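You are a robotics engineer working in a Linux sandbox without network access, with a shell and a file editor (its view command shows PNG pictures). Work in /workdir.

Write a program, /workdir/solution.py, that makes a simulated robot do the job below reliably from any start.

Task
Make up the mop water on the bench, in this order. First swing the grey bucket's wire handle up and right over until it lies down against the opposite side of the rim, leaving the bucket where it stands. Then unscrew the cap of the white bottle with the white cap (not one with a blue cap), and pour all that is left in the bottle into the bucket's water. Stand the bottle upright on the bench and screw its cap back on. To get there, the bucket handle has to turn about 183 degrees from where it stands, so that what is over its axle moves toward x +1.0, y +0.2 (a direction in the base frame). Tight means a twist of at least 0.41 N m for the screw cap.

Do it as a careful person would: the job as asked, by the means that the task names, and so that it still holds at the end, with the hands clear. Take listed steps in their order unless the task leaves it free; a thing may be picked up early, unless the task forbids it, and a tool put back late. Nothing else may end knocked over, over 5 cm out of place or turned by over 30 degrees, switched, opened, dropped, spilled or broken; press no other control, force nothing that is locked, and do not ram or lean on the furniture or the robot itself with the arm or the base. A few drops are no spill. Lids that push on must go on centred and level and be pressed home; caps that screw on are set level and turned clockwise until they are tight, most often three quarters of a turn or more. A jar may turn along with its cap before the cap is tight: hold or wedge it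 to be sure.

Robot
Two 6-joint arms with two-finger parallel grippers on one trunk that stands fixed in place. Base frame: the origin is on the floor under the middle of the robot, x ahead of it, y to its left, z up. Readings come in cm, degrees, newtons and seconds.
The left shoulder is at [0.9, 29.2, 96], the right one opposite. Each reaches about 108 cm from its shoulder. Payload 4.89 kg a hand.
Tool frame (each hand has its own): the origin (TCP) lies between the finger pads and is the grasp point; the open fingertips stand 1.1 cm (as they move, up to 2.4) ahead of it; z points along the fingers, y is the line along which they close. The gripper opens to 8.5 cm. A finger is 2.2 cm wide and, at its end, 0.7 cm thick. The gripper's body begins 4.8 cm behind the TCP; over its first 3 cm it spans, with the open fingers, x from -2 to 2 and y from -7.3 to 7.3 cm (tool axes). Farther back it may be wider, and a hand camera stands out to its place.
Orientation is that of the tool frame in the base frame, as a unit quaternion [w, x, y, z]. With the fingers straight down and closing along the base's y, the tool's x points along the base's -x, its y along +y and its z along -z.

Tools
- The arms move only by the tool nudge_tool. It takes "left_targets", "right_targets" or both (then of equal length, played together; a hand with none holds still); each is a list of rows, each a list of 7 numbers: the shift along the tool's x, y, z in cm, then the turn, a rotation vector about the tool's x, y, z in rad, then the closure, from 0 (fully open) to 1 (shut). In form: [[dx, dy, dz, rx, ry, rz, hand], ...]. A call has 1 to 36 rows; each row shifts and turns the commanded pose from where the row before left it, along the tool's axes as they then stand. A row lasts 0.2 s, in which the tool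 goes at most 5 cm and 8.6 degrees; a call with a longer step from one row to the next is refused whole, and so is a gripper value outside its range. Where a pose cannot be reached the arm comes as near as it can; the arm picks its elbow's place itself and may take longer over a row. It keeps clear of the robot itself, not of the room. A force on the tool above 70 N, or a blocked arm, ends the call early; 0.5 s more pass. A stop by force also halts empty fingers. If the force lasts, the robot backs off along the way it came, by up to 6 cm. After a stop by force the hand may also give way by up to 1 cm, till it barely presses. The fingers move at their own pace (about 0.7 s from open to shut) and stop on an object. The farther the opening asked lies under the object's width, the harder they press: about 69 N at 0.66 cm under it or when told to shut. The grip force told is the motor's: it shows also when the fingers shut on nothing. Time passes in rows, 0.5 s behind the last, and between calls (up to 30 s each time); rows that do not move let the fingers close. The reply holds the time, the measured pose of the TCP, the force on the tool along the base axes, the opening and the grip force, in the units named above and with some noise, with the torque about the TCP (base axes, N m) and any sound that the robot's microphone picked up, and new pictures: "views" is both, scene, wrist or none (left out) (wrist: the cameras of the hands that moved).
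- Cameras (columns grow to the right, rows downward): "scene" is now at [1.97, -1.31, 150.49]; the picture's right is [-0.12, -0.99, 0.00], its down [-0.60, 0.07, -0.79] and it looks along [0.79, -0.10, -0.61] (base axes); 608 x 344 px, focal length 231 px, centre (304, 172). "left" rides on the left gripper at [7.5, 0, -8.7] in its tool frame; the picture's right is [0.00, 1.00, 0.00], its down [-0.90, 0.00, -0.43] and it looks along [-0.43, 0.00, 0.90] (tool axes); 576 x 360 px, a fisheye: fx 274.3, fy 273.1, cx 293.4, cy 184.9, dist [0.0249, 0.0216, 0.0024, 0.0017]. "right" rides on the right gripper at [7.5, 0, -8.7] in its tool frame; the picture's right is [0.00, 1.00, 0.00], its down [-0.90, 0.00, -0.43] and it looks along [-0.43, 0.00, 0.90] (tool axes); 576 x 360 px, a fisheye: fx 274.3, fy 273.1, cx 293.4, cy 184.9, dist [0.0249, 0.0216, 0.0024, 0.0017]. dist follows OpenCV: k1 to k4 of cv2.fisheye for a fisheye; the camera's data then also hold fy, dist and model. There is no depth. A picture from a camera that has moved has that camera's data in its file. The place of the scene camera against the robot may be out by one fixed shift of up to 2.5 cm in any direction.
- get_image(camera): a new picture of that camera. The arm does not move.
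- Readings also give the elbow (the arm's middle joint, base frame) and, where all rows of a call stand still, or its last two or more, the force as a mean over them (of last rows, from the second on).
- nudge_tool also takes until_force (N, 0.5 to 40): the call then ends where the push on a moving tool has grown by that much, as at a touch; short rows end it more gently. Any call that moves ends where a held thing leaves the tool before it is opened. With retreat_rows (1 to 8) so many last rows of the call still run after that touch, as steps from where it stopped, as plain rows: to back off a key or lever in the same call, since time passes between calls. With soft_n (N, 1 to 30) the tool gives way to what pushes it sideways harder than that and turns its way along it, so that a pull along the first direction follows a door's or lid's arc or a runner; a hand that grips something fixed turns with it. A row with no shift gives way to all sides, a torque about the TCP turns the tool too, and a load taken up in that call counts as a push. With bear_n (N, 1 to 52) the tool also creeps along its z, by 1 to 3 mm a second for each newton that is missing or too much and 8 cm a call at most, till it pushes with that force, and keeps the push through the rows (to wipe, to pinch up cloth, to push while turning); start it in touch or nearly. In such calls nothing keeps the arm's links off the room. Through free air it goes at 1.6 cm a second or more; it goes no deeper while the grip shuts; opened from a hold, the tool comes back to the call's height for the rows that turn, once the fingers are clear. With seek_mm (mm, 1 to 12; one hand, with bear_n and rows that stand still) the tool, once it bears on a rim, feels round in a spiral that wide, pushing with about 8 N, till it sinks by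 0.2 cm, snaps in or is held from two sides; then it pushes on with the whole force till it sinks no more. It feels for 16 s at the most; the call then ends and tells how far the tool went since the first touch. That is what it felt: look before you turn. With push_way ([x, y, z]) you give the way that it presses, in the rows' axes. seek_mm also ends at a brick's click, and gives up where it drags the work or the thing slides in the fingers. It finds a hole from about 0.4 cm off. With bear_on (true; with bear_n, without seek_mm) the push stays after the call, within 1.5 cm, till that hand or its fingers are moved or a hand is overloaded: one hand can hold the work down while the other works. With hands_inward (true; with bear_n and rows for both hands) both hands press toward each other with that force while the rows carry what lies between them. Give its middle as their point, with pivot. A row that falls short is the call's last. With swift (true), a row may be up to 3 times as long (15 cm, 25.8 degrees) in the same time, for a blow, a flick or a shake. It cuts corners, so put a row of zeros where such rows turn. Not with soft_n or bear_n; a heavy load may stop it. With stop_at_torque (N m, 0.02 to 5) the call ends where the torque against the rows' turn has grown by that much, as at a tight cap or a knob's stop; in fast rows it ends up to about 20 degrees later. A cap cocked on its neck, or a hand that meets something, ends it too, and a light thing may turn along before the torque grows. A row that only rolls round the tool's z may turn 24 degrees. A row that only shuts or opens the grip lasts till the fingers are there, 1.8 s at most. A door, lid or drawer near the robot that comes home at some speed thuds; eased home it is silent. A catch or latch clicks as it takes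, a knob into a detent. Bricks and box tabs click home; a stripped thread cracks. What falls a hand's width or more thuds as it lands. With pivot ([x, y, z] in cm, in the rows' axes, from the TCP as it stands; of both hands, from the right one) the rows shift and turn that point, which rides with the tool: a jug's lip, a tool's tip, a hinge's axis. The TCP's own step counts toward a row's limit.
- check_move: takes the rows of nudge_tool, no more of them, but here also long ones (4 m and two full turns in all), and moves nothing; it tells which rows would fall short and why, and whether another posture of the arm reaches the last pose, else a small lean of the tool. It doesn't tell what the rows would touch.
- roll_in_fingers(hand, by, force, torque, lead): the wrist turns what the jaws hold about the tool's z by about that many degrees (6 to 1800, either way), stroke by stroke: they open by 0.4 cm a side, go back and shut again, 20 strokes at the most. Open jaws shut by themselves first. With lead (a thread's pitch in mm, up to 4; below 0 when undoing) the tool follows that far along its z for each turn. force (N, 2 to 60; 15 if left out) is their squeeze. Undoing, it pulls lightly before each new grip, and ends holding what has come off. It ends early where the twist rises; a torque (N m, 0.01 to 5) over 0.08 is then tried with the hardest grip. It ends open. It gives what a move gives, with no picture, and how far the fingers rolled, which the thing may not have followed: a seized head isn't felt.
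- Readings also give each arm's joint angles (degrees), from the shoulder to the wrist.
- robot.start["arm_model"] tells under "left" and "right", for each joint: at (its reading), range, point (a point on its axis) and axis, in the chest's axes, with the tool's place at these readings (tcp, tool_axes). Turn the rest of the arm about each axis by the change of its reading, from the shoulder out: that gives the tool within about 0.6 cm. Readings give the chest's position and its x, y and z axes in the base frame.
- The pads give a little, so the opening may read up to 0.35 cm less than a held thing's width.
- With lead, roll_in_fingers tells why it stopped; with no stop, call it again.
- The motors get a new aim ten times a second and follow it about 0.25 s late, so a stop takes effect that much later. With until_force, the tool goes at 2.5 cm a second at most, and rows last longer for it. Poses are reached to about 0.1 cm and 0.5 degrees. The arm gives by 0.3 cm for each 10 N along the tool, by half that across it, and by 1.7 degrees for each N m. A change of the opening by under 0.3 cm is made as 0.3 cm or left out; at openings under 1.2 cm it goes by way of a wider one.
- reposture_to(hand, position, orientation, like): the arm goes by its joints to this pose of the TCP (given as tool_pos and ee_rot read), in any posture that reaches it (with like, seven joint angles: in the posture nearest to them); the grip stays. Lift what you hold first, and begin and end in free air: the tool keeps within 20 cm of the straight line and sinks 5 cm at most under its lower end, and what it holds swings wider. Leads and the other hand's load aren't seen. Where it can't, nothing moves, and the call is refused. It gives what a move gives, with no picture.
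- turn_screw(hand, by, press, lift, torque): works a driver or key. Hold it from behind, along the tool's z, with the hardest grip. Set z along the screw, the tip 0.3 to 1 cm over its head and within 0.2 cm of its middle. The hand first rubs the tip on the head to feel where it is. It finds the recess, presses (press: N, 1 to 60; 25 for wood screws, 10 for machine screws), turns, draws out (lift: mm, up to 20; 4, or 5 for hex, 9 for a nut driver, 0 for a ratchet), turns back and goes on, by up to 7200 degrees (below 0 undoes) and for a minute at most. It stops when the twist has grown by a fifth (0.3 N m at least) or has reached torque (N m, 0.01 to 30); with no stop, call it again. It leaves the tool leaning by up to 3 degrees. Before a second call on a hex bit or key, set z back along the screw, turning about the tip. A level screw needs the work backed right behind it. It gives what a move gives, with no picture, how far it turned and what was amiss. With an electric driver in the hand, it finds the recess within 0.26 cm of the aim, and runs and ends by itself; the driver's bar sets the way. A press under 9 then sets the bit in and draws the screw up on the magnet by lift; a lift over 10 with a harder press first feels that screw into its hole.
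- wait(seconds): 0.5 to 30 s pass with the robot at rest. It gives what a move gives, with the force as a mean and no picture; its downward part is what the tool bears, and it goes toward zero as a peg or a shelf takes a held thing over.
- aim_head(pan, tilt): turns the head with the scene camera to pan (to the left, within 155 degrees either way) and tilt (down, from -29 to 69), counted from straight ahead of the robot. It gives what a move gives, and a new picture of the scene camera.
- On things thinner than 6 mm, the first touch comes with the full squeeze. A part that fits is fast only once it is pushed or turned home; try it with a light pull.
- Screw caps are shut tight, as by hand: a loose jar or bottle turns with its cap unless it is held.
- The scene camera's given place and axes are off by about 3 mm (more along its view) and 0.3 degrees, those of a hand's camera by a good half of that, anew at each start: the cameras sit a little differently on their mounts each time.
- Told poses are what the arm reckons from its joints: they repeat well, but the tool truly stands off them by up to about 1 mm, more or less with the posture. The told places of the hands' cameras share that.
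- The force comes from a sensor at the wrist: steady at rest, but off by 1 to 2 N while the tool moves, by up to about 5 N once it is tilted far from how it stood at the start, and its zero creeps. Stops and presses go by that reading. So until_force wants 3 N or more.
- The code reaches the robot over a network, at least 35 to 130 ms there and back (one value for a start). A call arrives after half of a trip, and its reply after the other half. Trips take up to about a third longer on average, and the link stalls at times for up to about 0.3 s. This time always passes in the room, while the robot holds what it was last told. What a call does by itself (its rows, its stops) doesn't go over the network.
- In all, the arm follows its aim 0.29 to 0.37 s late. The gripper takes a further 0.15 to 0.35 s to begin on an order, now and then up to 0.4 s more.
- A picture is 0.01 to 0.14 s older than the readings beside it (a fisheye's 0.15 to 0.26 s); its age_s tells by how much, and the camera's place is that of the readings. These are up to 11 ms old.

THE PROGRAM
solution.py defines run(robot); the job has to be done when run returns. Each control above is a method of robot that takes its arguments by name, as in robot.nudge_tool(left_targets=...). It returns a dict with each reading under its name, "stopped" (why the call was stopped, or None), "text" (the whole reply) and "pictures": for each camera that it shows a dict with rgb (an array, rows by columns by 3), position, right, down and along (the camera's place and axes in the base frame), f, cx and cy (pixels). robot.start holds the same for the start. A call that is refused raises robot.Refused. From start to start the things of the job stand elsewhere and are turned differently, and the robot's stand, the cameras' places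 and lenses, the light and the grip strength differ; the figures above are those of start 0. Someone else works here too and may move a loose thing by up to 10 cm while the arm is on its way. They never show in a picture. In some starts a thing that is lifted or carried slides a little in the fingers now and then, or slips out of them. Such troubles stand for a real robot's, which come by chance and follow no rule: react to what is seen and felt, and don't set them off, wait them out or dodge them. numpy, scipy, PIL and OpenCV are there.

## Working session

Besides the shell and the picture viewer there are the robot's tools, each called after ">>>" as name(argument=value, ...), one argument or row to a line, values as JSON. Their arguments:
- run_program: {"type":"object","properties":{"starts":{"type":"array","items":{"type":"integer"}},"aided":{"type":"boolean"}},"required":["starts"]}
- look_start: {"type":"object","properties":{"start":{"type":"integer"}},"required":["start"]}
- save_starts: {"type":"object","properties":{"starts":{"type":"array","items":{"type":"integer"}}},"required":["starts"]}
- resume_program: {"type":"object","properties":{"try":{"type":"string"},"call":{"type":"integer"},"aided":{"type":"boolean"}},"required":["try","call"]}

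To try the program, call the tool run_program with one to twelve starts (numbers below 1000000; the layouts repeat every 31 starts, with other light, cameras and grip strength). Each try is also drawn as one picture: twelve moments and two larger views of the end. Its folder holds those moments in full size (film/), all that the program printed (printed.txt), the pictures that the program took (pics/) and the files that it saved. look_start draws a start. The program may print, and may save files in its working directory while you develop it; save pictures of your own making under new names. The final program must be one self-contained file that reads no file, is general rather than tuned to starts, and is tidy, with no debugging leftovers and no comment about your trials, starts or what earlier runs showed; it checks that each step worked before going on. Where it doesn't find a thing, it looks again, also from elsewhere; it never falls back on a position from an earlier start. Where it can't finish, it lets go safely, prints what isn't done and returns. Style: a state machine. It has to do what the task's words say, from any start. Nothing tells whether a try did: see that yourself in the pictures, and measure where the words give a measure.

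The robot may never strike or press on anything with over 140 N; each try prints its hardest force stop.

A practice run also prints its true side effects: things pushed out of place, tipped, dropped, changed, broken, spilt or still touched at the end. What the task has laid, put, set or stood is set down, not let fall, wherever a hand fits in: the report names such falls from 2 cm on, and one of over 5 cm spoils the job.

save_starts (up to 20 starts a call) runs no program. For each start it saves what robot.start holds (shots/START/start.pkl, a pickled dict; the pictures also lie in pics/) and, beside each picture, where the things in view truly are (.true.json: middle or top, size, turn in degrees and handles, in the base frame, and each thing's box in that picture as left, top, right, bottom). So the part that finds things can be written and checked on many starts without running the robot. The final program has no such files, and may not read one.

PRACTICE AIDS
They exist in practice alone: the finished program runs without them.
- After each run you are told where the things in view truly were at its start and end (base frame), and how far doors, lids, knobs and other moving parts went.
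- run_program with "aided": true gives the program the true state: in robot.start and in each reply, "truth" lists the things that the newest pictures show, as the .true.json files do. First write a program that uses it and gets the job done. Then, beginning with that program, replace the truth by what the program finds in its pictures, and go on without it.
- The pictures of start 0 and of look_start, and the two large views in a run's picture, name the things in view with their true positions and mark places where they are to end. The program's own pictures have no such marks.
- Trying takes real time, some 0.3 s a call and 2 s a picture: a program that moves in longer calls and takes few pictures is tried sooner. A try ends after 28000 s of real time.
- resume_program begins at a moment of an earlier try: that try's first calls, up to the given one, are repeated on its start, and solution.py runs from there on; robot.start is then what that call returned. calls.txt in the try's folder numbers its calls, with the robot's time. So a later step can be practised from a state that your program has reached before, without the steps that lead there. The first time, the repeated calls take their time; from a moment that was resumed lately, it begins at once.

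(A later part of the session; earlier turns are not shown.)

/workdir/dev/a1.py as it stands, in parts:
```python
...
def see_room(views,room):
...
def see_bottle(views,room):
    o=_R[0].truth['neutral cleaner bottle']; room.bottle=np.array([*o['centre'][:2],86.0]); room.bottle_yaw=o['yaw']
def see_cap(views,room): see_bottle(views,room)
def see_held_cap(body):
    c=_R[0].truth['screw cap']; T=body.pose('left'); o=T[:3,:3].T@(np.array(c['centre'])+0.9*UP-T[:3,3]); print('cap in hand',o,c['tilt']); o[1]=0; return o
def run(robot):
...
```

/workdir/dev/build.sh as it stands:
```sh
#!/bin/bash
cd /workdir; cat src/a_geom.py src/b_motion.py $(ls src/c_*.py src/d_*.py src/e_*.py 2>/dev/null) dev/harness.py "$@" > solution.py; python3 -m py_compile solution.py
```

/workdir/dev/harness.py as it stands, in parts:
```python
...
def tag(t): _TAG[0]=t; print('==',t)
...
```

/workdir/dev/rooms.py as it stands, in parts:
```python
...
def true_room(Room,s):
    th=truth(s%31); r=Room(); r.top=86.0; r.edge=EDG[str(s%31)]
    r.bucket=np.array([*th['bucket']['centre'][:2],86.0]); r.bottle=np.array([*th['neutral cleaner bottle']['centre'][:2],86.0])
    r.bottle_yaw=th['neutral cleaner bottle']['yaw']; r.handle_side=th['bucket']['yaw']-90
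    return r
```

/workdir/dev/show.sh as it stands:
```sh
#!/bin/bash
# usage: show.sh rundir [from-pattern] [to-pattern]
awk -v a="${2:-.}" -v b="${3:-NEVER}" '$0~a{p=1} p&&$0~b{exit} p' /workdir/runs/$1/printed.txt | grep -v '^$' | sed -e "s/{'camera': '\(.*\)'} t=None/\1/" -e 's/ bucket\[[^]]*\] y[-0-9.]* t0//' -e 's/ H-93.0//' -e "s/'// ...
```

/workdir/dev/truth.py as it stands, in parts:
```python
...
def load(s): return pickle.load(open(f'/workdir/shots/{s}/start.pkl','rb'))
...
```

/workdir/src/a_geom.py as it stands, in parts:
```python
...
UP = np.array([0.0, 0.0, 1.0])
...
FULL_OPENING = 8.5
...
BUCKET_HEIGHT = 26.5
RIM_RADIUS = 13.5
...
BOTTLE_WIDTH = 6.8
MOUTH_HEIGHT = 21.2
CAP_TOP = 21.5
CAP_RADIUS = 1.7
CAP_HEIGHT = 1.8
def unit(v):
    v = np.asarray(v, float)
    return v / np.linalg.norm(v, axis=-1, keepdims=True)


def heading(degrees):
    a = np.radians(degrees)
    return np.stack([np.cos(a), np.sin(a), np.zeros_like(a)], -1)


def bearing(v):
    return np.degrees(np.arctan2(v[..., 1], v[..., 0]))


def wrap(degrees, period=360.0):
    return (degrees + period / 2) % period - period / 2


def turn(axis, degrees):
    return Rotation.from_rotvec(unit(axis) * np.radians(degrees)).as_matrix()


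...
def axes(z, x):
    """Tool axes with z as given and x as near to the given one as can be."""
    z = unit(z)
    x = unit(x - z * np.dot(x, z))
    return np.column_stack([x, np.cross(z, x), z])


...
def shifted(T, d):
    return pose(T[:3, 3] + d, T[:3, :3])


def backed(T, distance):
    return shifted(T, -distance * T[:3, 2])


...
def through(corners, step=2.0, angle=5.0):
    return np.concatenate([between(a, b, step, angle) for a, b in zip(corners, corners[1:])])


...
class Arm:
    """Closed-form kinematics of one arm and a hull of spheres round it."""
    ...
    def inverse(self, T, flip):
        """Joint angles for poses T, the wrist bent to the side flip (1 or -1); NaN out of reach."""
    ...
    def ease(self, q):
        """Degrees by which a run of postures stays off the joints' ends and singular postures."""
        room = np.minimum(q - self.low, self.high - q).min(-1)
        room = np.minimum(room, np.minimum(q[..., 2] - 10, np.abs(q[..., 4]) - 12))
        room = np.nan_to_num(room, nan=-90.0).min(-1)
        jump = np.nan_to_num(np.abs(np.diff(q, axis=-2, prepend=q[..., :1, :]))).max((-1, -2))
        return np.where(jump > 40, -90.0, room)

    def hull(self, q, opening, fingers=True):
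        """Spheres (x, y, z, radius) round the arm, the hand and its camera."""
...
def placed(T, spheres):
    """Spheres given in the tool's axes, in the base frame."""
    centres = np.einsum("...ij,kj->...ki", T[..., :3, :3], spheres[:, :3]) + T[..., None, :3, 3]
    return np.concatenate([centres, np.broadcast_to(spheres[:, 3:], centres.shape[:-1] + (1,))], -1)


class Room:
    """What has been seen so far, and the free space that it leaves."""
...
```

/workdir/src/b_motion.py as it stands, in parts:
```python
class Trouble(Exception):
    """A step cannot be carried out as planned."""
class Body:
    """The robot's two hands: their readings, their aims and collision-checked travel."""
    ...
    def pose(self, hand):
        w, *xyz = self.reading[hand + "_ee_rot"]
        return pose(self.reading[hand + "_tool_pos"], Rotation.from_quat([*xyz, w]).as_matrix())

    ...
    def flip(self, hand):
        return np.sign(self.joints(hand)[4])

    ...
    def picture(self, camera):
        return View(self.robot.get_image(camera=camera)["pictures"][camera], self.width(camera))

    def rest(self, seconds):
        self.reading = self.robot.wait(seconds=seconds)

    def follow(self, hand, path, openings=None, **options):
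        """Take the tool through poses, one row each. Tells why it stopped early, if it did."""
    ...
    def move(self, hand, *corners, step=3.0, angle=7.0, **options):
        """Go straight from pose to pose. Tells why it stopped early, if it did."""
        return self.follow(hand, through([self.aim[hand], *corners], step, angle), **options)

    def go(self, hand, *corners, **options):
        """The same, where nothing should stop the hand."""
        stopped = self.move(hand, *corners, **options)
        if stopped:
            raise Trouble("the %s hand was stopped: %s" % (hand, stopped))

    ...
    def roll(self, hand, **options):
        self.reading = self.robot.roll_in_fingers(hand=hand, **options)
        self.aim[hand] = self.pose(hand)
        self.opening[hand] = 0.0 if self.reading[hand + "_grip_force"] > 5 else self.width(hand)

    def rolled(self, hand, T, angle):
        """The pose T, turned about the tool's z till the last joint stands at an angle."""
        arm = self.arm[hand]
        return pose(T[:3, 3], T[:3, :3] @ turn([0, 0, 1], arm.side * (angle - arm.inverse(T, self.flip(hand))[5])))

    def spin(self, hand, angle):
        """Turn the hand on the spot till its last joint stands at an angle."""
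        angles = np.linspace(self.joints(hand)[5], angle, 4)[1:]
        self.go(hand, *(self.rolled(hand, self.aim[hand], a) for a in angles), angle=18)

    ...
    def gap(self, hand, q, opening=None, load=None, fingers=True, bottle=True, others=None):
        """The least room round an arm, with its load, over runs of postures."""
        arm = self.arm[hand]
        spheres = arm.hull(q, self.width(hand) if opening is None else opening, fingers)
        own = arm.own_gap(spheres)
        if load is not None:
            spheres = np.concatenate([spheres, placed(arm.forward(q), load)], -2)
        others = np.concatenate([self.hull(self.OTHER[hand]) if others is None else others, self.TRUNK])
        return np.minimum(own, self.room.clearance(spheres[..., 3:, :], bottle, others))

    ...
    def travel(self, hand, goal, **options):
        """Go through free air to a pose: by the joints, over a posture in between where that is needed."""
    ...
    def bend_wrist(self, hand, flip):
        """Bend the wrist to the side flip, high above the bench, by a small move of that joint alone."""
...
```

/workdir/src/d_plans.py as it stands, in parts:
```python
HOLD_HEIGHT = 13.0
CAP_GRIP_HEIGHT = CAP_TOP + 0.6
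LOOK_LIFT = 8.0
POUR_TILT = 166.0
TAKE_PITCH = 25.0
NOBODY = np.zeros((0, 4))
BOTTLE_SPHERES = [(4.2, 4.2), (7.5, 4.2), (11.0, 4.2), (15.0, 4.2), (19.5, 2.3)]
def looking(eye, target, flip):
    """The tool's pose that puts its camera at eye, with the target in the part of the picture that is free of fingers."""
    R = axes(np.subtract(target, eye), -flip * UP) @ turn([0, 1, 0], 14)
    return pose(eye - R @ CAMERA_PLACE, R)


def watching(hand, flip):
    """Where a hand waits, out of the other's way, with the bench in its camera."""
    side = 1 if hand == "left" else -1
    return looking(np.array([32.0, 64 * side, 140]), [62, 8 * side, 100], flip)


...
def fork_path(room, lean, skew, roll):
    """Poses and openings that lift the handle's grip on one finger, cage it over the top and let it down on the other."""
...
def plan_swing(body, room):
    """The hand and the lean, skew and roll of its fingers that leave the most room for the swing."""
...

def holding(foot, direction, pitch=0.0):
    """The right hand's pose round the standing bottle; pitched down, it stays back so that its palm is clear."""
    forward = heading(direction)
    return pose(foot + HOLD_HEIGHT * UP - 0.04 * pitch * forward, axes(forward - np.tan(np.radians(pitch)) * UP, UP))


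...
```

View /workdir/dev/m.png

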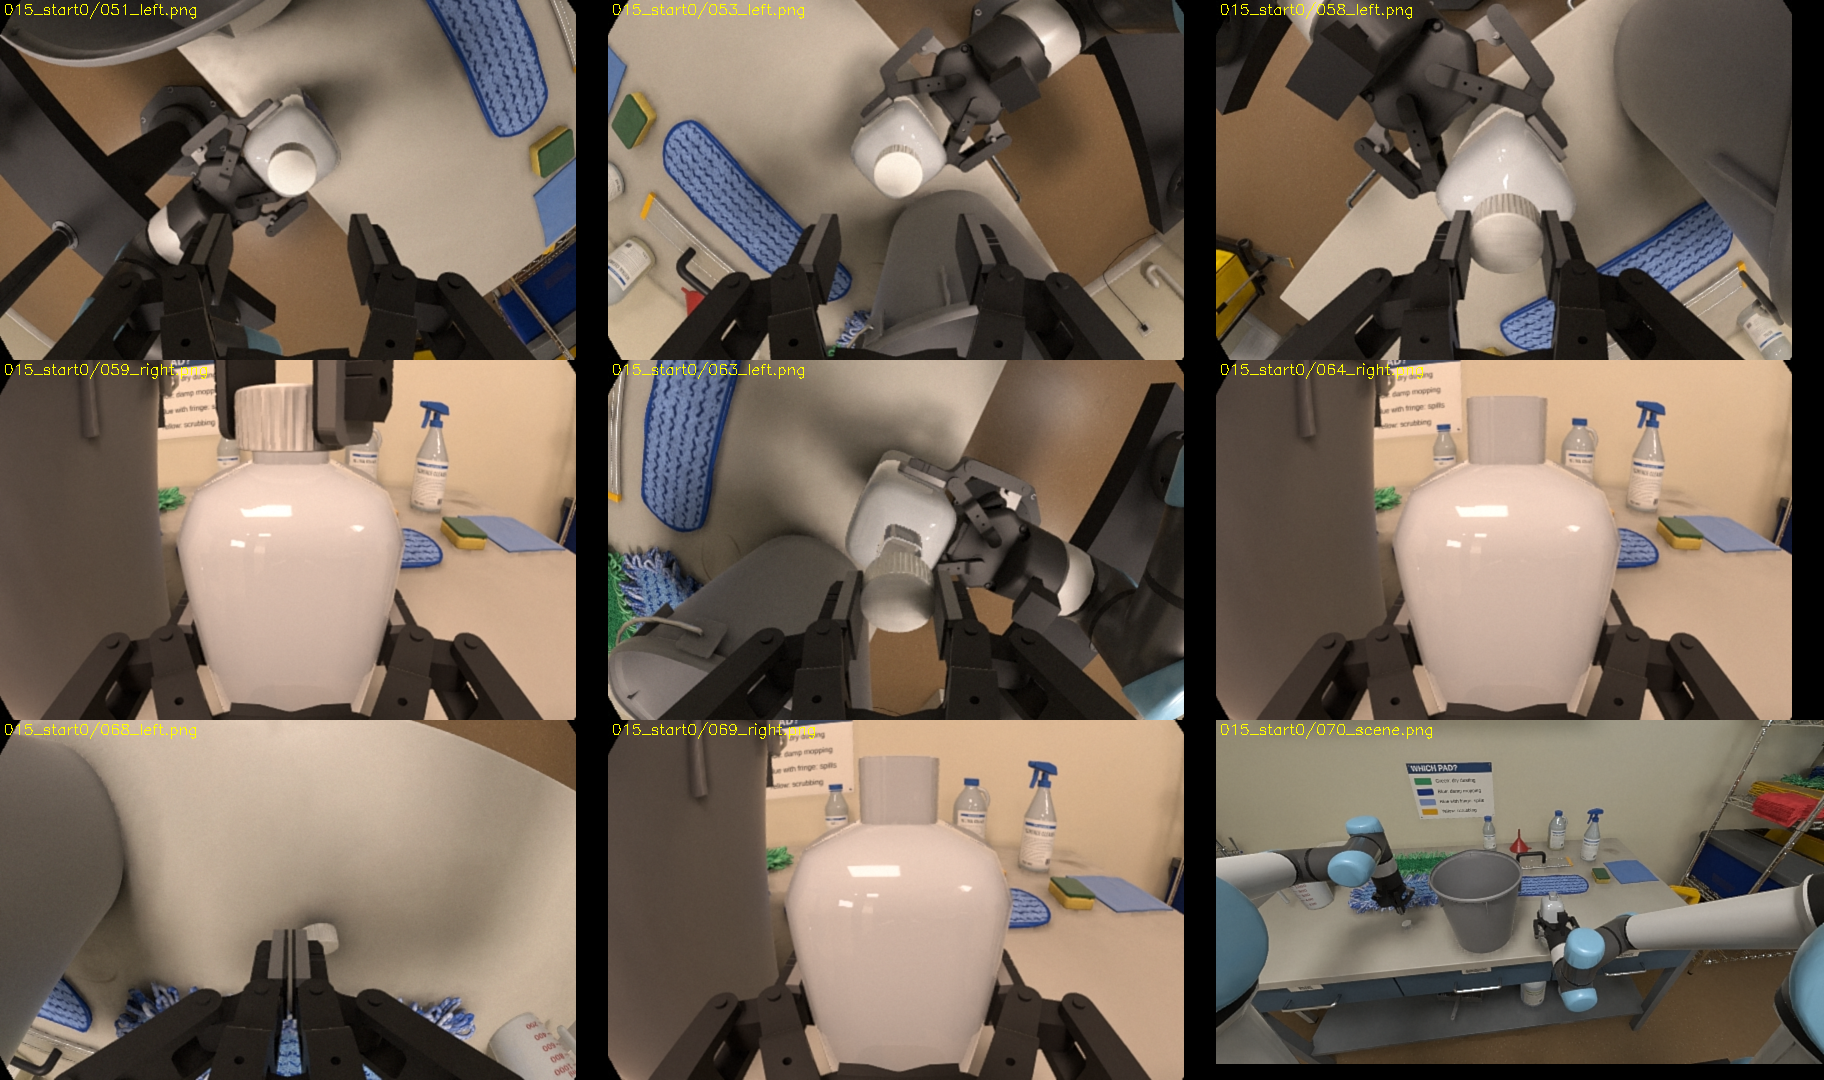

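```bash
cd /workdir && cat dev/p1.py dev/rooms.py dev/truth.py; W=300 dev/show.sh 015_start22 | head -20; cat > /tmp/g.py <<'E'
import sys,pickle; sys.path.insert(0,'/workdir')
exec(open('/workdir/src/a_geom.py').read())
s=pickle.load(open('/workdir/shots/22/start.pkl','rb'))
L,R=Arm(s,'left'),Arm(s,'right')
a=L.hull(np.array([-71,-9,62,20,59,-142.]),8.5); b=R.hull(np.array([60,40,54,106,149,21.]),8.5)
g=np.linalg.norm(a[:,None,:3]-b[None,:,:3],axis=-1)-a[:,None,3]-b[None,:,3]
i,j=np.unravel_index(g.argmin(),g.shape); print(g.min(),i,j,a[i],b[j])
E
python3 /tmp/g.py
```

```text
import time,sys
for f in ('a_geom','b_motion','d_plans'): exec(open(f'/workdir/src/{f}.py').read())
from rooms import *
np.set_printoptions(precision=1,suppress=True,linewidth=200)
class Fake:
    def __init__(s,d): s.start=d
def setq(b,h,T,flip):
    q=b.arm[h].inverse(T,flip); b.reading=dict(b.reading); b.reading[h+'_joint angles']=np.insert(q,2,0); assert b.arm[h].ease(q[None])>0,(h,q)
def test(s,room,swing=True):
    b=Body(Fake(load(s)),room); t=time.time(); o=f'{s:2d} '; ok=True
    if swing:
      try:
        c=plan_swing(b,room); path,_=fork_path(room,*c[1:]); o+=f"{str(c):24s} m={b.margin(c[0],path,opening=8.5,fingers=False,others=NOBODY):.1f} "
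      except Trouble as e: o+=str(e); ok=False
    setq(b,'left',watching('left',1),1); setq(b,'right',watching('right',-1),-1)
    try:
        d=plan_grasp(b,room); G=holding(room.bottle,d,TAKE_PITCH); o+=f'grasp {wrap(d):4.0f} off {wrap(d-room.bottle_yaw,90):3.0f} '
        pitch=TAKE_PITCH
        while True:
            spot,d2,cs,final=plan_stand(b,room,G,pitch); o+=f'stand {spot[:2]} {d2} n={len(cs)} dB={np.linalg.norm((spot-room.bucket)[:2]):.0f} '
            room.bottle=spot; G=holding(spot,d2); pitch=0
            if final: break
        W,P=plan_pour(b,room,G); o+=f'{np.array(cs)[1:-1,:3,3].ravel()} {np.array(W)[1:-1,:3,3].ravel()} pour {bearing(P[0][:3,2]):.0f} '
        o+=f'park {plan_park(b,room,np.concatenate([through(W,5,10),P[::4]]))[:3,3]}'
    except Trouble as e: o+=str(e); ok=False
    return ok,o+f' {time.time()-t:.1f}s'
for s in range(31):
    print(test(s,true_room(Room,s))[1])
from truth import *
import json
EDG=json.load(open('/workdir/dev/edges.json'))
def true_room(Room,s):
    th=truth(s%31); r=Room(); r.top=86.0; r.edge=EDG[str(s%31)]
    r.bucket=np.array([*th['bucket']['centre'][:2],86.0]); r.bottle=np.array([*th['neutral cleaner bottle']['centre'][:2],86.0])
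    r.bottle_yaw=th['neutral cleaner bottle']['yaw']; r.handle_side=th['bucket']['yaw']-90
    return r
import pickle, json, numpy as np
def load(s): return pickle.load(open(f'/workdir/shots/{s}/start.pkl','rb'))
def truth(s):
    th={}
    for c in ['scene','left','right']:
        for t in json.load(open(f'/workdir/shots/{s}/pics/000_{c}.true.json'))['things']: th[t['name']]=t
    return th
===== survey
== survey
   #1 nudge  t=1.9 Lx6 p=[45.61,19.34,139.3] F=[0.9,-0.2,-1.3] T=[-0.04,0.02,0.0] w=8.51 g=0.0 q=[8,-14,0,74,84,82,-17]
   #2 get_i left H93.0 bottle[69.8,-32.9,96.6] y38.0 t0
   #3 nudge  t=3.9 Rx6 p=[45.6,-19.41,139.25] F=[0.3,-0.8,-0.6] T=[0.14,0.05,0.01] w=8.51 g=0.0 q=[8,-14,0,74,85,82,-17]
   #4 get_i right H93.0 bottle[69.8,-32.9,96.6] y38.0 t0 cap[69.8,-32.9,106.6] y38.0 t0
edge 47.4
===== swing_handle
   #5 nudge  t=7.7 Lx13 p=[37.37,53.86,138.91] F=[1.2,-1.1,-1.0] T=[0.02,0.03,-0.01] w=8.51 g=0.1 q=[-71,-9,0,62,20,59,-142]
   #6 nudge  t=10.4 Rx10 p=[58.58,-10.81,116.41] F=[0.1,-0.9,-0.9] T=[0.17,-0.01,0.05] w=8.51 g=0.1 q=[4,-3,0,120,168,54,29]
== prefork
   #7 get_i left H93.0 bottle[69.8,-32.9,96.6] y38.0 t0 cap[69.8,-32.9,106.6] y38.0 t0
   #8 get_i right H93.0 bottle[69.8,-32.9,96.6] y38.0 t0 cap[69.8,-32.9,106.6] y38.0 t0
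   #9 nudge  t=13.3 Rx10 p=[63.85,-5.09,111.88] F=[-0.5,-1.6,-0.5] T=[0.19,-0.04,0.05] w=8.51 g=0.0 q=[10,11,0,112,178,59,34]
   #10 nudge  t=21.3 Rx36 p=[58.32,17.49,121.46] F=[-0.4,-0.6,-1.3] T=[0.12,-0.11,0.09] w=4.39 g=0.0 q=[51,32,0,58,120,132,17]
   #11 nudge  t=24.4 Rx12 p=[58.66,19.48,111.35] F=[-0.5,-1.4,-1.9] T=[0.04,-0.22,0.15] w=8.42 g=0.1 q=[54,42,0,60,122,148,11]
   #12 nudge  t=26.3 Rx6 p=[51.91,22.47,115.61] F=[-0.5,-1.3,-2.4] T=[0.0,-0.28,0.1] w=8.42 g=0.0 q=[60,40,0,54,106,149,21] || right hand out of reach, approached as far as the arm can: row 6 (row 6: the arm would meet the other arm; short by 0.5 cm and 0.0 degrees)
TROUBLE the right hand was stopped: out of reach
== trouble
   #13 get_i left bottle[69.8,-32.9,96.6] y38.0 t0
2.0033194543335062 8 26 [ 19.91951289  30.18974935 137.97238127   6.8       ] [ 30.11934046  31.71295241 129.41128657   4.6       ]
```

```bash
cd /workdir && mkdir -p old && cp -r src old/src_v1 && python3 - <<'E'
import re
s=open('src/d_plans.py').read()
head=s[:s.index('def holding(')]
head=head.replace("TAKE_PITCH = 25.0\n","").replace("CAP_GRIP_HEIGHT = CAP_TOP + 0.6\n","PINCH_DEPTH = 1.5\nCARRY_LIFT = 1.5\n")
new='''def holding(foot, direction):
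    """The left hand's pose, level, round the standing bottle."""
    return pose(foot + HOLD_HEIGHT * UP, axes(heading(direction), UP))


def pinching(cap, direction, pitch=0.0):
    """The right hand's pose with its fingertips round the middle of a level cap: from above, leaning by pitch."""
    z = np.sin(np.radians(pitch)) * heading(direction) - np.cos(np.radians(pitch)) * UP
    return pose(cap - PINCH_DEPTH * z, axes(z, -heading(direction)))


def cap_over(foot, lift=0.0):
    """The middle of the cap of the standing bottle, or a place above it."""
    return foot + (CAP_TOP - CAP_HEIGHT / 2 + lift) * UP


def bottle_load(T, foot):
    """Spheres round the bottle that stands at foot, in the axes of a tool at T."""
    spheres = np.array([(*(foot + height * UP), radius) for height, radius in BOTTLE_SPHERES])
    return placed(np.linalg.inv(T), spheres)


def pour_path(room, direction, sense):
    """Poses that tip the bottle over to one side with its mouth above the middle of the bucket."""
    tilts = np.linspace(0, POUR_TILT, 57)
    heights = np.interp(tilts, [0, 30, 90, 135, POUR_TILT], [15.0, 15.0, 10.0, 12.0, 13.2])
    forward = heading(direction)
    path = []
    for tilt, height in zip(tilts, heights):
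        R = axes(forward, UP) @ turn([0, 0, 1], sense * tilt)
        mouth = (MOUTH_HEIGHT - HOLD_HEIGHT) * R[:, 0] + sense * R[:, 1] + forward
        path.append(pose(room.bucket + (BUCKET_HEIGHT + height) * UP - mouth * [1, 1, 0], R))
    return np.array(path)


def plan_pour(body, room, foot, direction, others):
    """Corners of a way out from under the right hand and up to the bucket, and the pouring path; None if there is none."""
    stand = holding(foot, direction)
    options = dict(flip=-1, opening=BOTTLE_WIDTH, load=bottle_load(stand, foot), bottle=False, others=others)
    best, choice, lifted = 0.5, None, shifted(stand, CARRY_LIFT * UP)
    for toward, sense in product((-30, -15, -45, 0), (1, -1)):
        path = pour_path(room, toward, sense)
        pouring = min(2.5, body.margin("left", path[::4], **options))
        for back, aside in product((13, 17), (0, 20, -20)):
            if pouring > best:
                out = shifted(lifted, -back * heading(direction + aside))
                way = [lifted, out, shifted(out, (path[0, 2, 3] - out[2, 3]) * UP), path[0]]
                margin = min(pouring, body.margin("left", through(way, 3, 6), **options))
                if margin > best:
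                    best, choice = margin, (way, path)
    return choice


def station(body, foot, directions):
    """How easily the right hand works the cap of a bottle at foot while the left holds it from each of the directions,
    and the hull of the right arm as it waits above."""
    left, right = body.arm["left"], body.arm["right"]
    low, high = right.inverse(np.array([pinching(cap_over(foot, lift), 0) for lift in (0, LOOK_LIFT)]), 1)
    low[5] = high[5] = 0
    turning = np.array([(*low[:5], roll) for roll in range(-180, 180, 30)])
    above = min(right.ease(np.array([low, high])) / 3, body.gap("right", turning, opening=5.0, bottle=False, others=NOBODY))
    paths = np.array([[backed(T, 11), backed(T, 5), T] for T in (holding(foot, d) for d in directions)])
    margins = body.margin("left", paths, flip=-1, opening=FULL_OPENING, bottle=False, others=right.hull(low, 5.0)[:29])
    return np.minimum(margins, above), right.hull(high, 2 * CAP_RADIUS)


def plan_hold(body, room):
    """The direction, square to two faces, from which the left hand can hold the bottle where it stands; else None."""
    directions = [d for d in wrap(room.bottle_yaw + np.arange(0, 360, 90)) if -95 < d < 25]
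    if directions and room.bottle[0] > room.edge + 6 and np.linalg.norm(room.bottle - room.bucket) > RIM_RADIUS + 7:
        margins, waiting = station(body, room.bottle, directions)
        for margin, direction in sorted(zip(margins, directions), reverse=True):
            if margin > 1.2 and plan_pour(body, room, room.bottle, direction, waiting):
                return direction
    return None


def plan_shift(body, room):
    """Corners of the right hand's way as it carries the bottle by its cap to a place where the left hand can hold it."""
    spots = np.array([(room.edge + depth, y, room.top) for depth in (8, 11, 14, 17) for y in room.bucket[1] - np.arange(14, 38, 2)])
    directions, options = np.arange(-75, 1, 10), []
    for spot in spots[np.linalg.norm(spots - room.bucket, axis=1) > RIM_RADIUS + 9]:
        margins, waiting = station(body, spot, directions)
        merits = np.minimum(margins, 4) + 0.1 * (spot[0] - room.edge) - 0.03 * np.linalg.norm(spot - room.bottle)
        options += [(merit, spot, d, waiting) for merit, margin, d in zip(merits, margins, directions) if margin > 2]
    for _, spot, direction, waiting in sorted(options, key=lambda option: -option[0]):
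        way = plan_carry(body, room, spot, wrap(direction - room.bottle_yaw, 90))
        if way and plan_pour(body, room, spot, direction, waiting):
            return spot, way
    raise Trouble("there is no place where both hands reach the bottle")


def plan_carry(body, room, spot, twist):
    """The least leaning grip on the cap, and the corners from there to the spot with the bottle turned by twist."""
    for pitch, direction, bow in product((0, 15, 30, 45), (0, 25, -25, 50), (0, 6)):
        start = pinching(cap_over(room.bottle), direction - twist / 2, pitch)
        end = pinching(cap_over(spot), direction + twist / 2, pitch)
        middle = shifted(pinching(cap_over((room.bottle + spot) / 2), direction, pitch), [0, -bow, 0])
        way = [start, *(shifted(T, CARRY_LIFT * UP) for T in (start, middle, end)), end]
        ends = np.array([[backed(T, LOOK_LIFT), T] for T in (start, end)])
        if (body.margin("right", ends, opening=FULL_OPENING, bottle=False).min() > 2 and
                body.margin("right", through(way[1:-1], 3, 6), opening=2 * CAP_RADIUS, bottle=False,
                            load=bottle_load(start, room.bottle)) > 1.2):
            return way
    return None
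'''
open('src/d_plans.py','w').write(head+new)
b=open('src/b_motion.py').read()
b=b.replace("""        others = np.concatenate([self.hull(self.OTHER[hand]) if others is None else others, self.TRUNK])
""","""        others = self.hull(self.OTHER[hand]) if others is None else others
        others = np.concatenate([others + np.outer(others[:, 3] > 4, [0, 0, 0, 1.5]), self.TRUNK])
""")
open('src/b_motion.py','w').write(b)
E
cat > dev/p1.py <<'E'
import time,sys
for f in ('a_geom','b_motion','d_plans'): exec(open(f'/workdir/src/{f}.py').read())
from rooms import *
np.set_printoptions(precision=1,suppress=True,linewidth=200)
class Fake:
    def __init__(s,d): s.start=d
def setq(b,h,T,flip):
    q=b.arm[h].inverse(T,flip); b.reading=dict(b.reading); b.reading[h+'_joint angles']=np.insert(q,2,0); assert b.arm[h].ease(q[None])>0,(h,q)
def test(s,room,swing=True):
    b=Body(Fake(load(s)),room); t=time.time(); o=f'{s:2d} B{room.bucket[:2]} b{room.bottle[:2]} e{room.edge:.0f} '; ok=True
    if swing:
      try:
        c=plan_swing(b,room); path,_=fork_path(room,*c[1:]); o+=f"{str(c):24s} m={b.margin(c[0],path,opening=8.5,fingers=False,others=NOBODY):.1f} "
      except Trouble as e: o+=str(e); ok=False
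    setq(b,'left',watching('left',1),1); setq(b,'right',watching('right',1),1)
    try:
        d=plan_hold(b,room)
        if d is None:
            spot,way=plan_shift(b,room); tw=wrap(bearing(way[-1][:3,1])-bearing(way[0][:3,1]))
            o+=f'spot {spot[:2]} dB={np.linalg.norm((spot-room.bucket)[:2]):.0f} pitch {np.degrees(np.arccos(-way[0][2,2])):.0f} tw {tw:.0f} '
            room.bottle=spot; room.bottle_yaw+=tw; d=plan_hold(b,room)
            if d is None: raise Trouble('NO HOLD')
        m,w=station(b,room.bottle,[d]); W,P=plan_pour(b,room,room.bottle,d,w)
        o+=f'hold {d:.0f} m={m[0]:.1f} out {W[1][:2,3]} pour {bearing(P[0][:3,2]):.0f} {np.sign(P[20][1,0]):.0f}'
    except Trouble as e: o+=str(e); ok=False
    return ok,o+f' {time.time()-t:.1f}s'
if __name__=='__main__':
  for s in range(31):
    print(test(s,true_room(Room,s))[1])
E
cd dev && python3 p1.py
```

```text
 0 B[62.3  6.6] b[ 70.7 -19.2] e47 ('left', 45, -45, 1)     m=1.4 spot [ 58.4 -29.4] dB=36 pitch 0 tw -4 hold -15 m=3.8 out [ 44.5 -19.6] pour -30 -1 1.4s
 1 B[66. 15.] b[ 67.4 -20.1] e47 ('left', 45, -15, 1)     m=1.5 spot [ 61.4 -21. ] dB=36 pitch 0 tw -28 hold -15 m=4.3 out [ 47.5 -11.2] pour -30 -1 1.4s
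 2 B[63. 23.] b[ 71. -25.] e47 ('left', 45, 0, 1)       m=1.1 spot [ 64.4 -13. ] dB=36 pitch 0 tw -15 hold -5 m=3.7 out [49.  -5.8] pour -30 -1 1.4s
 3 B[62.1  9.8] b[ 66.9 -36.1] e47 ('left', 45, -30, 1)     m=1.4 hold -25 m=2.3 out [ 54.9 -24.1] pour -30 -1 1.0s
 4 B[66. 15.] b[ 74.6 -26.6] e47 ('left', 45, -15, 1)     m=1.5 spot [ 61.4 -21. ] dB=36 pitch 0 tw 21 hold -15 m=4.3 out [ 47.5 -11.2] pour -30 -1 1.4s
 5 B[66. 15.] b[ 64.5 -31.7] e47 ('left', 45, -15, 1)     m=1.5 spot [ 61.4 -21. ] dB=36 pitch 0 tw 44 hold -15 m=4.3 out [ 47.5 -11.2] pour -30 -1 1.5s
 6 B[71. 20.] b[ 75.2 -15.1] e52 ('left', 45, -15, 1)     m=1.5 spot [ 69.4 -14. ] dB=34 pitch 0 tw -30 hold -5 m=4.2 out [54.  -6.8] pour -30 -1 1.4s
 7 B[56.4 10.2] b[ 58.1 -29.5] e42 ('left', 45, -15, 1)     m=1.5 hold -11 m=3.0 out [ 43.5 -20.7] pour -30 -1 1.0s
 8 B[69.8 -3.6] b[ 73.3 -37.4] e52 ('left', 45, -45, 1)     m=1.4 spot [ 60.4 -39.6] dB=37 pitch 0 tw 16 hold -25 m=4.0 out [ 48.4 -27.6] pour -30 -1 1.4s
 9 B[69.5 22.1] b[ 79.2 -27.9] e52 ('left', 45, 0, 1)       m=1.1 spot [ 69.4 -13.9] dB=36 pitch 0 tw -13 hold -5 m=4.2 out [54.  -6.7] pour -30 -1 1.4s
10 B[61. 15.] b[ 56.2 -25.3] e42 ('left', 45, -15, 1)     m=1.5 spot [ 56.4 -21. ] dB=36 pitch 0 tw -23 hold -15 m=4.1 out [ 42.5 -11.2] pour -30 -1 1.4s
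11 B[64.1 22.3] b[ 74.3 -28.1] e47 ('left', 45, -15, 1)     m=1.5 hold -28 m=3.4 out [ 59.3 -20.1] pour -30 -1 1.0s
12 B[62.3 12.7] b[ 64.1 -21.5] e47 ('left', 45, 0, 1)       m=1.1 spot [ 58.4 -23.3] dB=36 pitch 0 tw 19 hold -15 m=4.0 out [ 44.5 -13.5] pour -30 -1 1.4s
13 B[56.3 22.3] b[ 60.6 -28.2] e42 ('left', 45, -30, 1)     m=1.5 hold -37 m=1.4 out [ 47. -18.] pour -30 -1 1.0s
14 B[66. 15.] b[ 60.3 -18.8] e47 ('left', 45, -15, 1)     m=1.5 hold -15 m=3.4 out [46.4 -9. ] pour -30 -1 1.0s
15 B[62.3 18.7] b[ 55.  -28.9] e47 ('right', 37, -55, -1)   m=1.2 spot [ 64.4 -17.3] dB=36 pitch 0 tw -25 hold -5 m=3.3 out [ 49.  -10.1] pour -30 -1 1.5s
16 B[67.6  3.9] b[ 65.3 -23.6] e52 ('left', 45, -45, -1)    m=1.4 spot [ 63.4 -32.1] dB=36 pitch 0 tw 21 hold -15 m=4.2 out [ 49.5 -22.3] pour -30 -1 1.5s
17 B[69.2 17.1] b[ 70.2 -25.1] e52 ('left', 45, -30, 1)     m=1.4 spot [ 69.4 -18.9] dB=36 pitch 0 tw 25 hold -5 m=3.7 out [ 54.  -11.7] pour -30 -1 1.5s
18 B[61. 20.] b[ 58.3 -16. ] e42 ('left', 45, -15, 1)     m=1.5 hold -9 m=3.5 out [43.4 -7.8] pour -30 -1 1.0s
19 B[63.1 21.6] b[ 70.1 -22.7] e47 ('left', 45, -15, 1)     m=1.5 spot [ 64.4 -14.4] dB=36 pitch 0 tw -16 hold -5 m=3.6 out [49.  -7.2] pour -30 -1 1.5s
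20 B[61. 10.] b[ 68.6 -39.2] e42 ('left', 45, -30, 1)     m=1.4 spot [ 56.4 -26. ] dB=36 pitch 0 tw 41 hold -15 m=3.8 out [ 42.5 -16.2] pour -30 -1 1.5s
21 B[71. 20.] b[ 69.6 -29.8] e52 ('left', 45, -15, 1)     m=1.5 hold -39 m=3.0 out [ 56.4 -19.1] pour -30 -1 1.1s
22 B[63.6  8. ] b[ 69.8 -32.9] e47 ('right', 45, -45, 1)    m=1.4 spot [ 58.4 -28. ] dB=36 pitch 0 tw 37 hold -15 m=3.9 out [ 44.5 -18.2] pour -30 -1 1.5s
23 B[64.3 15.6] b[ 64.3 -16.7] e47 ('left', 45, -15, 1)     m=1.5 spot [ 64.4 -18.4] dB=34 pitch 0 tw -35 hold -5 m=3.3 out [ 49.  -11.2] pour -30 -1 1.5s
24 B[61.5 22. ] b[ 63.4 -25.5] e47 ('left', 45, 0, 1)       m=1.1 spot [ 64.4 -14. ] dB=36 pitch 0 tw -36 hold -5 m=3.6 out [49.  -6.8] pour -30 -1 1.5s
25 B[61.   8.1] b[ 63.8 -39.1] e47 ('left', 37, -55, -1)    m=1.2 hold -29 m=2.5 out [ 55.3 -29.3] pour -30 -1 1.1s
26 B[57.9 17.8] b[ 64.9 -29.7] e42 ('left', 45, 0, 1)       m=1.1 spot [ 53.4 -18.2] dB=36 pitch 0 tw 30 hold -15 m=3.9 out [ 42.8 -10.7] pour -30 -1 1.5s
27 B[63.2  4.5] b[ 64.4 -17.8] e47 ('left', 45, -30, 1)     m=1.4 spot [ 58.4 -31.5] dB=36 pitch 0 tw 39 hold -15 m=3.6 out [ 44.5 -21.7] pour -30 -1 1.6s
28 B[66. 15.] b[ 74.9 -32.1] e47 ('left', 45, -15, 1)     m=1.5 spot [ 61.4 -21. ] dB=36 pitch 0 tw 16 hold -15 m=4.3 out [ 47.5 -11.2] pour -30 -1 1.6s
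29 B[66.8 22.4] b[ 79.6 -17. ] e52 ('left', 45, -15, 1)     m=1.5 spot [ 69.4 -13.6] dB=36 pitch 0 tw 42 hold -5 m=3.8 out [54.  -6.4] pour -30 -1 1.6s
30 B[60.6 22.6] b[ 58.  -16.2] e47 ('left', 45, 0, 1)       m=1.1 hold -17 m=4.4 out [ 41.7 -11.2] pour -30 -1 1.1s
```

```bash
cd /workdir/dev && cat > p7.py <<'E'
from p1 import *
rng=np.random.default_rng(int(sys.argv[1])); bad=0
for k in range(62):
    s=k%31; r=true_room(Room,s)
    which='bottle' if k<40 else 'bucket'
    while True:
        d=heading(rng.uniform(0,360))*rng.uniform(6,10); p=getattr(r,which)+d
        other=r.bucket if which=='bottle' else r.bottle
        if p[0]>r.edge+(4.5 if which=='bottle' else 10) and np.linalg.norm(p-other)>19.5: break
    setattr(r,which,p); r.bottle_yaw=rng.uniform(0,90)
    ok,o=test(s,r,which=='bucket')
    if not ok or 'pitch 0' not in o and 'spot' in o: print(which,ok,o)
E
python3 p7.py 0 & python3 p7.py 1; wait
```

```text
bottle True  9 B[69.5 22.1] b[ 87.9 -29. ] e52 spot [ 69.4 -13.9] dB=36 pitch 15 tw 26 hold -5 m=4.2 out [54.  -6.7] pour -30 -1 1.2s
bottle True 29 B[66.8 22.4] b[ 85.5 -19.7] e52 spot [ 69.4 -13.6] dB=36 pitch 15 tw 19 hold -5 m=3.8 out [54.  -6.4] pour -30 -1 1.2s
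bottle True  6 B[71. 20.] b[ 83.9 -13.5] e52 spot [ 69.4 -14. ] dB=34 pitch 15 tw -6 hold -5 m=4.2 out [54.  -6.8] pour -30 -1 1.2s
bucket False 15 B[69.5 16.8] b[ 55.  -28.9] e47 no hand can swing the handlehold -40 m=7.3 out [ 42.  -17.9] pour -30 -1 1.1s
bucket False 20 B[58.1  0.7] b[ 68.6 -39.2] e42 no hand can swing the handlethere is no place where both hands reach the bottle 0.5s
bucket False 25 B[67.7  1.8] b[ 63.8 -39.1] e47 no hand can swing the handlehold -30 m=2.0 out [ 52.8 -26.1] pour -30 -1 1.1s
bottle True 27 B[63.2  4.5] b[ 73.  -14.2] e47 spot [ 58.4 -31.5] dB=36 pitch 45 tw -30 hold -15 m=3.6 out [ 44.5 -21.7] pour -30 -1 1.3s
bottle True 29 B[66.8 22.4] b[ 82.9 -10.2] e52 spot [ 69.4 -13.6] dB=36 pitch 15 tw -6 hold -5 m=3.8 out [54.  -6.4] pour -30 -1 1.2s
bottle True  6 B[71. 20.] b[80.4 -9.7] e52 spot [ 69.4 -14. ] dB=34 pitch 15 tw -43 hold -5 m=4.2 out [54.  -6.8] pour -30 -1 1.3s
bucket False 25 B[63.4 17.4] b[ 63.8 -39.1] e47 no hand can swing the handlespot [ 58.4 -18.6] dB=36 pitch 0 tw -17 hold -15 m=4.6 out [ 47.8 -11.1] pour -30 -1 1.6s
```

```bash
cd /workdir && cat > src/e_job.py <<'E'


class Job:
    """The state machine: each state does one step, checks it and returns the next state."""

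    def __init__(self, robot):
        self.robot, self.room = robot, Room()
        self.body = Body(robot, self.room)

    def look(self, hand, target, distance, direction, dips=(50, 40, 60)):
        """A picture of a place, looking about in a direction and well down, from a pose that the hand gets to easily."""
        body = self.body
        for aside, dip in product((0, -20, 20, -40, 40), dips):
            sight = unit(heading(direction + aside) - np.tan(np.radians(dip)) * UP)
            goal = looking(target - distance * sight, target, body.flip(hand))
            if body.margin(hand, goal[None]) > 3.5:
                body.travel(hand, goal)
                return body.picture(hand)
        raise Trouble("the %s hand finds no place to look from" % hand)

    def withdraw(self, hand):
        self.body.travel(hand, watching(hand, self.body.flip(hand)))

    def survey(self):
        body, room = self.body, self.room
        tag("survey")
        views = [self.look(hand, np.array([66, y, 104]), 52, -3 * y) for hand, y in (("left", 9), ("right", -9))]
        see_room(views, room)
        return self.swing_handle

    def swing_handle(self):
        body, room = self.body, self.room
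        hand, *lie = plan_swing(body, room)
        path, openings = fork_path(room, *lie)
        self.withdraw(body.OTHER[hand])
        body.travel(hand, backed(path[0], 9))
        tag("prefork")
        views = [body.picture(h) for h in body.arm]
        see_room(views, room)
        path, openings = fork_path(room, *lie)
        body.go(hand, backed(path[0], 9), path[0], step=1.0)
        body.follow(hand, path[1:], openings[1:])
        body.go(hand, backed(path[-1], 9), step=1.5)
        tag("postfork")
        body.picture(hand)
        self.withdraw(hand)
        tag("check")
        views = [body.picture(h) for h in body.arm]
        return self.find_bottle

    def find_bottle(self):
        body, room = self.body, self.room
        tag("findbottle")
        see_bottle([self.look("right", cap_over(room.bottle), 30, 0, (65, 55, 45))], room)
        self.direction = plan_hold(body, room)
        return self.shift_bottle if self.direction is None else self.hold_bottle

    def still_there(self):
        room = self.room
        before = room.bottle
        see_bottle([self.body.picture("right")], room)
        if np.linalg.norm(room.bottle - before) > 1.5:
            print("MOVED", before, room.bottle)
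            return False
        return True

    def set_down(self, hand, stand):
        body = self.body
        stopped = body.move(hand, shifted(stand, -1.5 * UP), step=0.4, until_force=5)
        print("set down", stopped, body.pose(hand)[2, 3] - stand[2, 3])

    def shift_bottle(self):
        body, room = self.body, self.room
        spot, way = plan_shift(body, room)
        body.grip("right", 6.0)
        body.travel("right", backed(way[0], LOOK_LIFT))
        tag("prepinch")
        planned = room.bottle
        if not self.still_there():
            return self.find_bottle
        way[:2] = [shifted(T, room.bottle - planned) for T in way[:2]]
        body.go("right", backed(way[0], 4), way[0], step=1.0)
        body.grip("right", 0)
        tag("pinched")
        body.picture("right")
        body.go("right", way[1], step=0.5)
        body.go("right", *way[2:-1], step=1.5, angle=5.0)
        self.set_down("right", way[-1])
        room.bottle = spot
        room.bottle_yaw += bearing(way[-1][:3, 1]) - bearing(way[0][:3, 1])
        body.grip("right", 6.0)
        body.go("right", backed(body.aim["right"], LOOK_LIFT), step=1.5)
        tag("stood")
        see_bottle([body.picture("right")], room)
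        self.direction = plan_hold(body, room)
        return self.shift_bottle if self.direction is None else self.hold_bottle

    def hover(self, angle):
        body = self.body
        body.travel("right", body.rolled("right", pinching(cap_over(self.room.bottle, LOOK_LIFT), 0), angle))

    def hold_bottle(self):
        body, room = self.body, self.room
        body.grip("right", 6.0)
        self.hover(-90)
        body.bend_wrist("left", -1)
        body.travel("left", backed(holding(room.bottle, self.direction), 11))
        tag("prehold")
        if not self.still_there():
            return self.find_bottle
        body.picture("left")
        self.stand = holding(room.bottle, self.direction)
        body.go("left", backed(self.stand, 7), self.stand, step=1.2)
        width = body.grip("left", 0)
        if abs(width - BOTTLE_WIDTH) > 0.5:
            raise Trouble("no grip")
        return self.unscrew_cap

    def unscrew_cap(self):
        body, room = self.body, self.room
        tag("cap")
        views = [body.picture("right")]
        body.spin("right", 90)
        see_cap(views + [body.picture("right")], room)
        body.spin("right", 0)
        grip = pose(cap_over(room.bottle, PINCH_DEPTH), body.aim["right"][:3, :3])
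        body.go("right", shifted(grip, 3 * UP), grip, step=1.0)
        body.grip("right", 0)
        tag("capheld")
        body.picture("left"); body.picture("right")
        body.roll("right", by=-900, force=50, lead=-3)
        body.go("right", shifted(body.aim["right"], 3 * UP), step=0.5)
        body.go("right", shifted(body.aim["right"], (LOOK_LIFT - 3.8) * UP), step=1.5)
        tag("capoff0")
        body.picture("right")
        body.spin("right", 0)
        tag("capoff")
        body.picture("left"); body.picture("right")
        return self.pour

    def pour(self):
        body, room = self.body, self.room
        way, path = plan_pour(body, room, room.bottle, self.direction, body.hull("right"))
        way[0] = shifted(self.stand, CARRY_LIFT * UP)
        body.rest(1)
        body.go("left", way[0], step=0.5)
        body.rest(1)
        body.go("left", *way[1:], step=2.5, angle=5.0)
        body.rest(1)
        tag("prepour")
        body.picture("left")
        stopped = body.follow("left", path[1:])
        for _ in range(2):
            body.rest(2)
        tag("poured")
        body.picture("left")
        stopped = body.follow("left", path[-3::-2])
        body.rest(1)
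        tag("postpour")
        body.picture("left")
        body.go("left", *way[::-1], step=2.5, angle=5.0)
        body.rest(1)
        self.set_down("left", self.stand)
        body.grip("left", FULL_OPENING)
        body.go("left", self.stand)
        body.grip("left", 0)
        body.rest(1)
        return self.seat_cap

    def seat_cap(self):
        body, room = self.body, self.room
        tag("mouth")
        body.picture("left")
        see_cap([body.picture("right")], room)
        offset = see_held_cap(body)
        R = body.aim["right"][:3, :3]
        T = pose(room.bottle + (MOUTH_HEIGHT + CAP_HEIGHT) * UP - R @ offset, R)
        body.go("right", shifted(T, 1.0 * UP), step=1.5)
        tag("overmouth")
        body.picture("left"); body.picture("right")
        body.move("right", shifted(T, -2.0 * UP), step=0.3, until_force=5)
        tag("touch")
        body.picture("left")
        if body.pose("right")[2, 3] > T[2, 3] - 0.7:
            body.follow("right", [body.aim["right"]] * 10, bear_n=10, seek_mm=4)
            tag("sought")
            body.picture("left")
        return self.tighten_cap

    def tighten_cap(self):
        body, room = self.body, self.room
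        body.roll("right", by=720, force=30, lead=3, torque=0.8)
        tag("tight")
        body.picture("left"); body.picture("right")
        body.grip("right", 0)
        body.move("right", pose(body.aim["right"][:3, 3], body.aim["right"][:3, :3] @ turn([0, 0, 1], 30)), angle=1.5, stop_at_torque=0.8)
        return self.finish

    def finish(self):
        body = self.body
        body.grip("right", 6.0)
        body.go("right", shifted(body.aim["right"], LOOK_LIFT * UP), step=1.5)
        body.grip("left", FULL_OPENING)
        body.go("left", backed(body.aim["left"], 11), step=1.2)
        tag("end")
        body.picture("left"); body.picture("right")
        return None
E
sed -i "s/T=body.pose('left')/T=body.pose('right')/; s/np.array(c\['centre'\])+0.9\*UP/np.array(c['centre'])+0.9*UP/" dev/a1.py && dev/build.sh dev/a1.py && grep -n see_held dev/a1.py
```

```text
14:def see_held_cap(body):
```

>>> run_program(
  starts=[0,15,22,8],
  aided=true,
)

```text
start 0: the program ran to its end; ended at 237 s after 94 calls; force stops 0; side effects: none; picture: runs/016_start0/film.png
truly, at the start (base frame, cm): bucket handle middle [49.3, 4.0, 109.8], turned to 93.0 degrees (shut 93.0, open -93.0); neutral cleaner bottle middle [70.7, -19.2, 96.6], turned 169.0 degrees; bucket middle [62.3, 6.6, 99.2], turned -79.0 degrees
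truly, at the end (base frame, cm): bucket handle middle [75.4, 9.1, 109.8], turned to -93.0 degrees (shut 93.0, open -93.0); neutral cleaner bottle middle [58.4, -29.4, 96.6], turned 158.0 degrees; bucket middle [62.4, 6.5, 99.2], turned -79.0 degrees; pad bench top top [92.3, 10.0, 86.0], turned -90.0 degrees; screw cap middle [58.4, -29.4, 106.6], turned 75.0 degrees; glove drawer middle [69.0, -45.7, 71.9], slid to 0.0 (shut 0.0, open 40.0); damp mop pad middle [88.0, -19.0, 86.5], its own corners [[81.9, 0.9, 86.5], [80.6, -38.5, 86.5], [94.1, -38.9, 86.5], [95.4, 0.4, 86.5]], 100% lying open
truly, parts that move: bucket handle turns from 93 (shut) to -93 (open) degrees: 93 at the start, -93 to 93 on the way, -93 at the end; brush drawer slides from 0 (shut) to 400 (open) mm: 0 at the start, 0 to 0 on the way, 0 at the end; glove drawer slides from 0 (shut) to 400 (open) mm: 0 at the start, 0 to 0 on the way, 0 at the end

start 15: the program ran to its end; ended at 245 s after 97 calls; force stops 0; side effects: none; picture: runs/016_start15/film.png
truly, at the start (base frame, cm): bucket handle middle [75.2, 15.6, 109.8], turned to 93.0 degrees (shut 93.0, open -93.0); neutral cleaner bottle middle [55.0, -28.9, 96.6], turned -160.0 degrees; bucket middle [62.3, 18.7, 99.2], turned 77.0 degrees; pad bench top top [92.3, 10.0, 86.0], turned -90.0 degrees; screw cap middle [55.0, -28.9, 106.6], turned -160.0 degrees
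truly, at the end (base frame, cm): bucket handle middle [49.4, 21.8, 109.8], turned to -93.0 degrees (shut 93.0, open -93.0); neutral cleaner bottle middle [64.8, -17.3, 96.6], turned 165.0 degrees; bucket middle [62.3, 18.7, 99.2], turned 77.0 degrees; pad bench top top [92.3, 10.0, 86.0], turned -90.0 degrees; screw cap middle [64.8, -17.3, 106.6], turned 86.0 degrees; damp mop pad middle [88.0, -19.0, 86.5], its own corners [[81.9, 0.9, 86.5], [80.6, -38.5, 86.5], [94.1, -38.9, 86.5], [95.4, 0.4, 86.5]], 100% lying open; brush drawer middle [69.0, 10.0, 71.9], slid to 0.0 (shut 0.0, open 40.0); glove drawer middle [69.0, -45.7, 71.9], slid to 0.0 (shut 0.0, open 40.0)
truly, parts that move: bucket handle turns from 93 (shut) to -93 (open) degrees: 93 at the start, -93 to 93 on the way, -93 at the end; brush drawer slides from 0 (shut) to 400 (open) mm: 0 at the start, 0 to 0 on the way, 0 at the end; glove drawer slides from 0 (shut) to 400 (open) mm: 0 at the start, 0 to 0 on the way, 0 at the end

start 22: the program ran to its end; ended at 27 s after 15 calls; force stops 0; side effects: none; picture: runs/016_start22/film.png
truly, at the start (base frame, cm): bucket handle middle [66.4, -5.0, 109.8], turned to 93.0 degrees (shut 93.0, open -93.0); neutral cleaner bottle middle [69.8, -32.9, 96.6], turned 38.0 degrees; bucket middle [63.6, 8.0, 99.2], turned 12.0 degrees
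truly, at the end (base frame, cm): bucket handle middle [60.9, 21.0, 109.8], turned to -93.0 degrees (shut 93.0, open -93.0); neutral cleaner bottle middle [69.8, -32.9, 96.6], turned 38.0 degrees; bucket middle [63.7, 8.1, 99.2], turned 12.0 degrees
truly, parts that move: bucket handle turns from 93 (shut) to -93 (open) degrees: 93 at the start, -93 to 93 on the way, -93 at the end; brush drawer slides from 0 (shut) to 400 (open) mm: 0 at the start, 0 to 0 on the way, 0 at the end

start 8: the program ran to its end; ended at 229 s after 96 calls; force stops 0; side effects: none; picture: runs/016_start8/film.png
truly, at the start (base frame, cm): bucket handle middle [68.0, -16.8, 109.8], turned to 93.0 degrees (shut 93.0, open -93.0); neutral cleaner bottle middle [73.3, -37.4, 96.6], turned -131.0 degrees; bucket middle [69.8, -3.6, 99.2], turned -8.0 degrees
truly, at the end (base frame, cm): bucket handle middle [71.6, 9.6, 109.8], turned to -93.0 degrees (shut 93.0, open -93.0); neutral cleaner bottle middle [60.5, -39.8, 96.6], turned -115.0 degrees; bucket middle [69.8, -3.6, 99.2], turned -8.0 degrees; pad bench top top [97.3, 5.0, 86.0], turned -90.0 degrees; screw cap middle [60.5, -39.9, 106.6], turned 155.0 degrees; glove drawer middle [74.0, -50.7, 71.9], slid to 0.0 (shut 0.0, open 40.0)
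truly, parts that move: bucket handle turns from 93 (shut) to -93 (open) degrees: 93 at the start, -93 to 93 on the way, -93 at the end; brush drawer slides from 0 (shut) to 400 (open) mm: 0 at the start, 0 to 0 on the way, 0 at the end; trigger turns from 0 (shut) to 20 (open) degrees: -0 at the start, -0 to -0 on the way, -0 at the end; glove drawer slides from 0 (shut) to 400 (open) mm: 0 at the start, 0 to 0 on the way, 0 at the end
```

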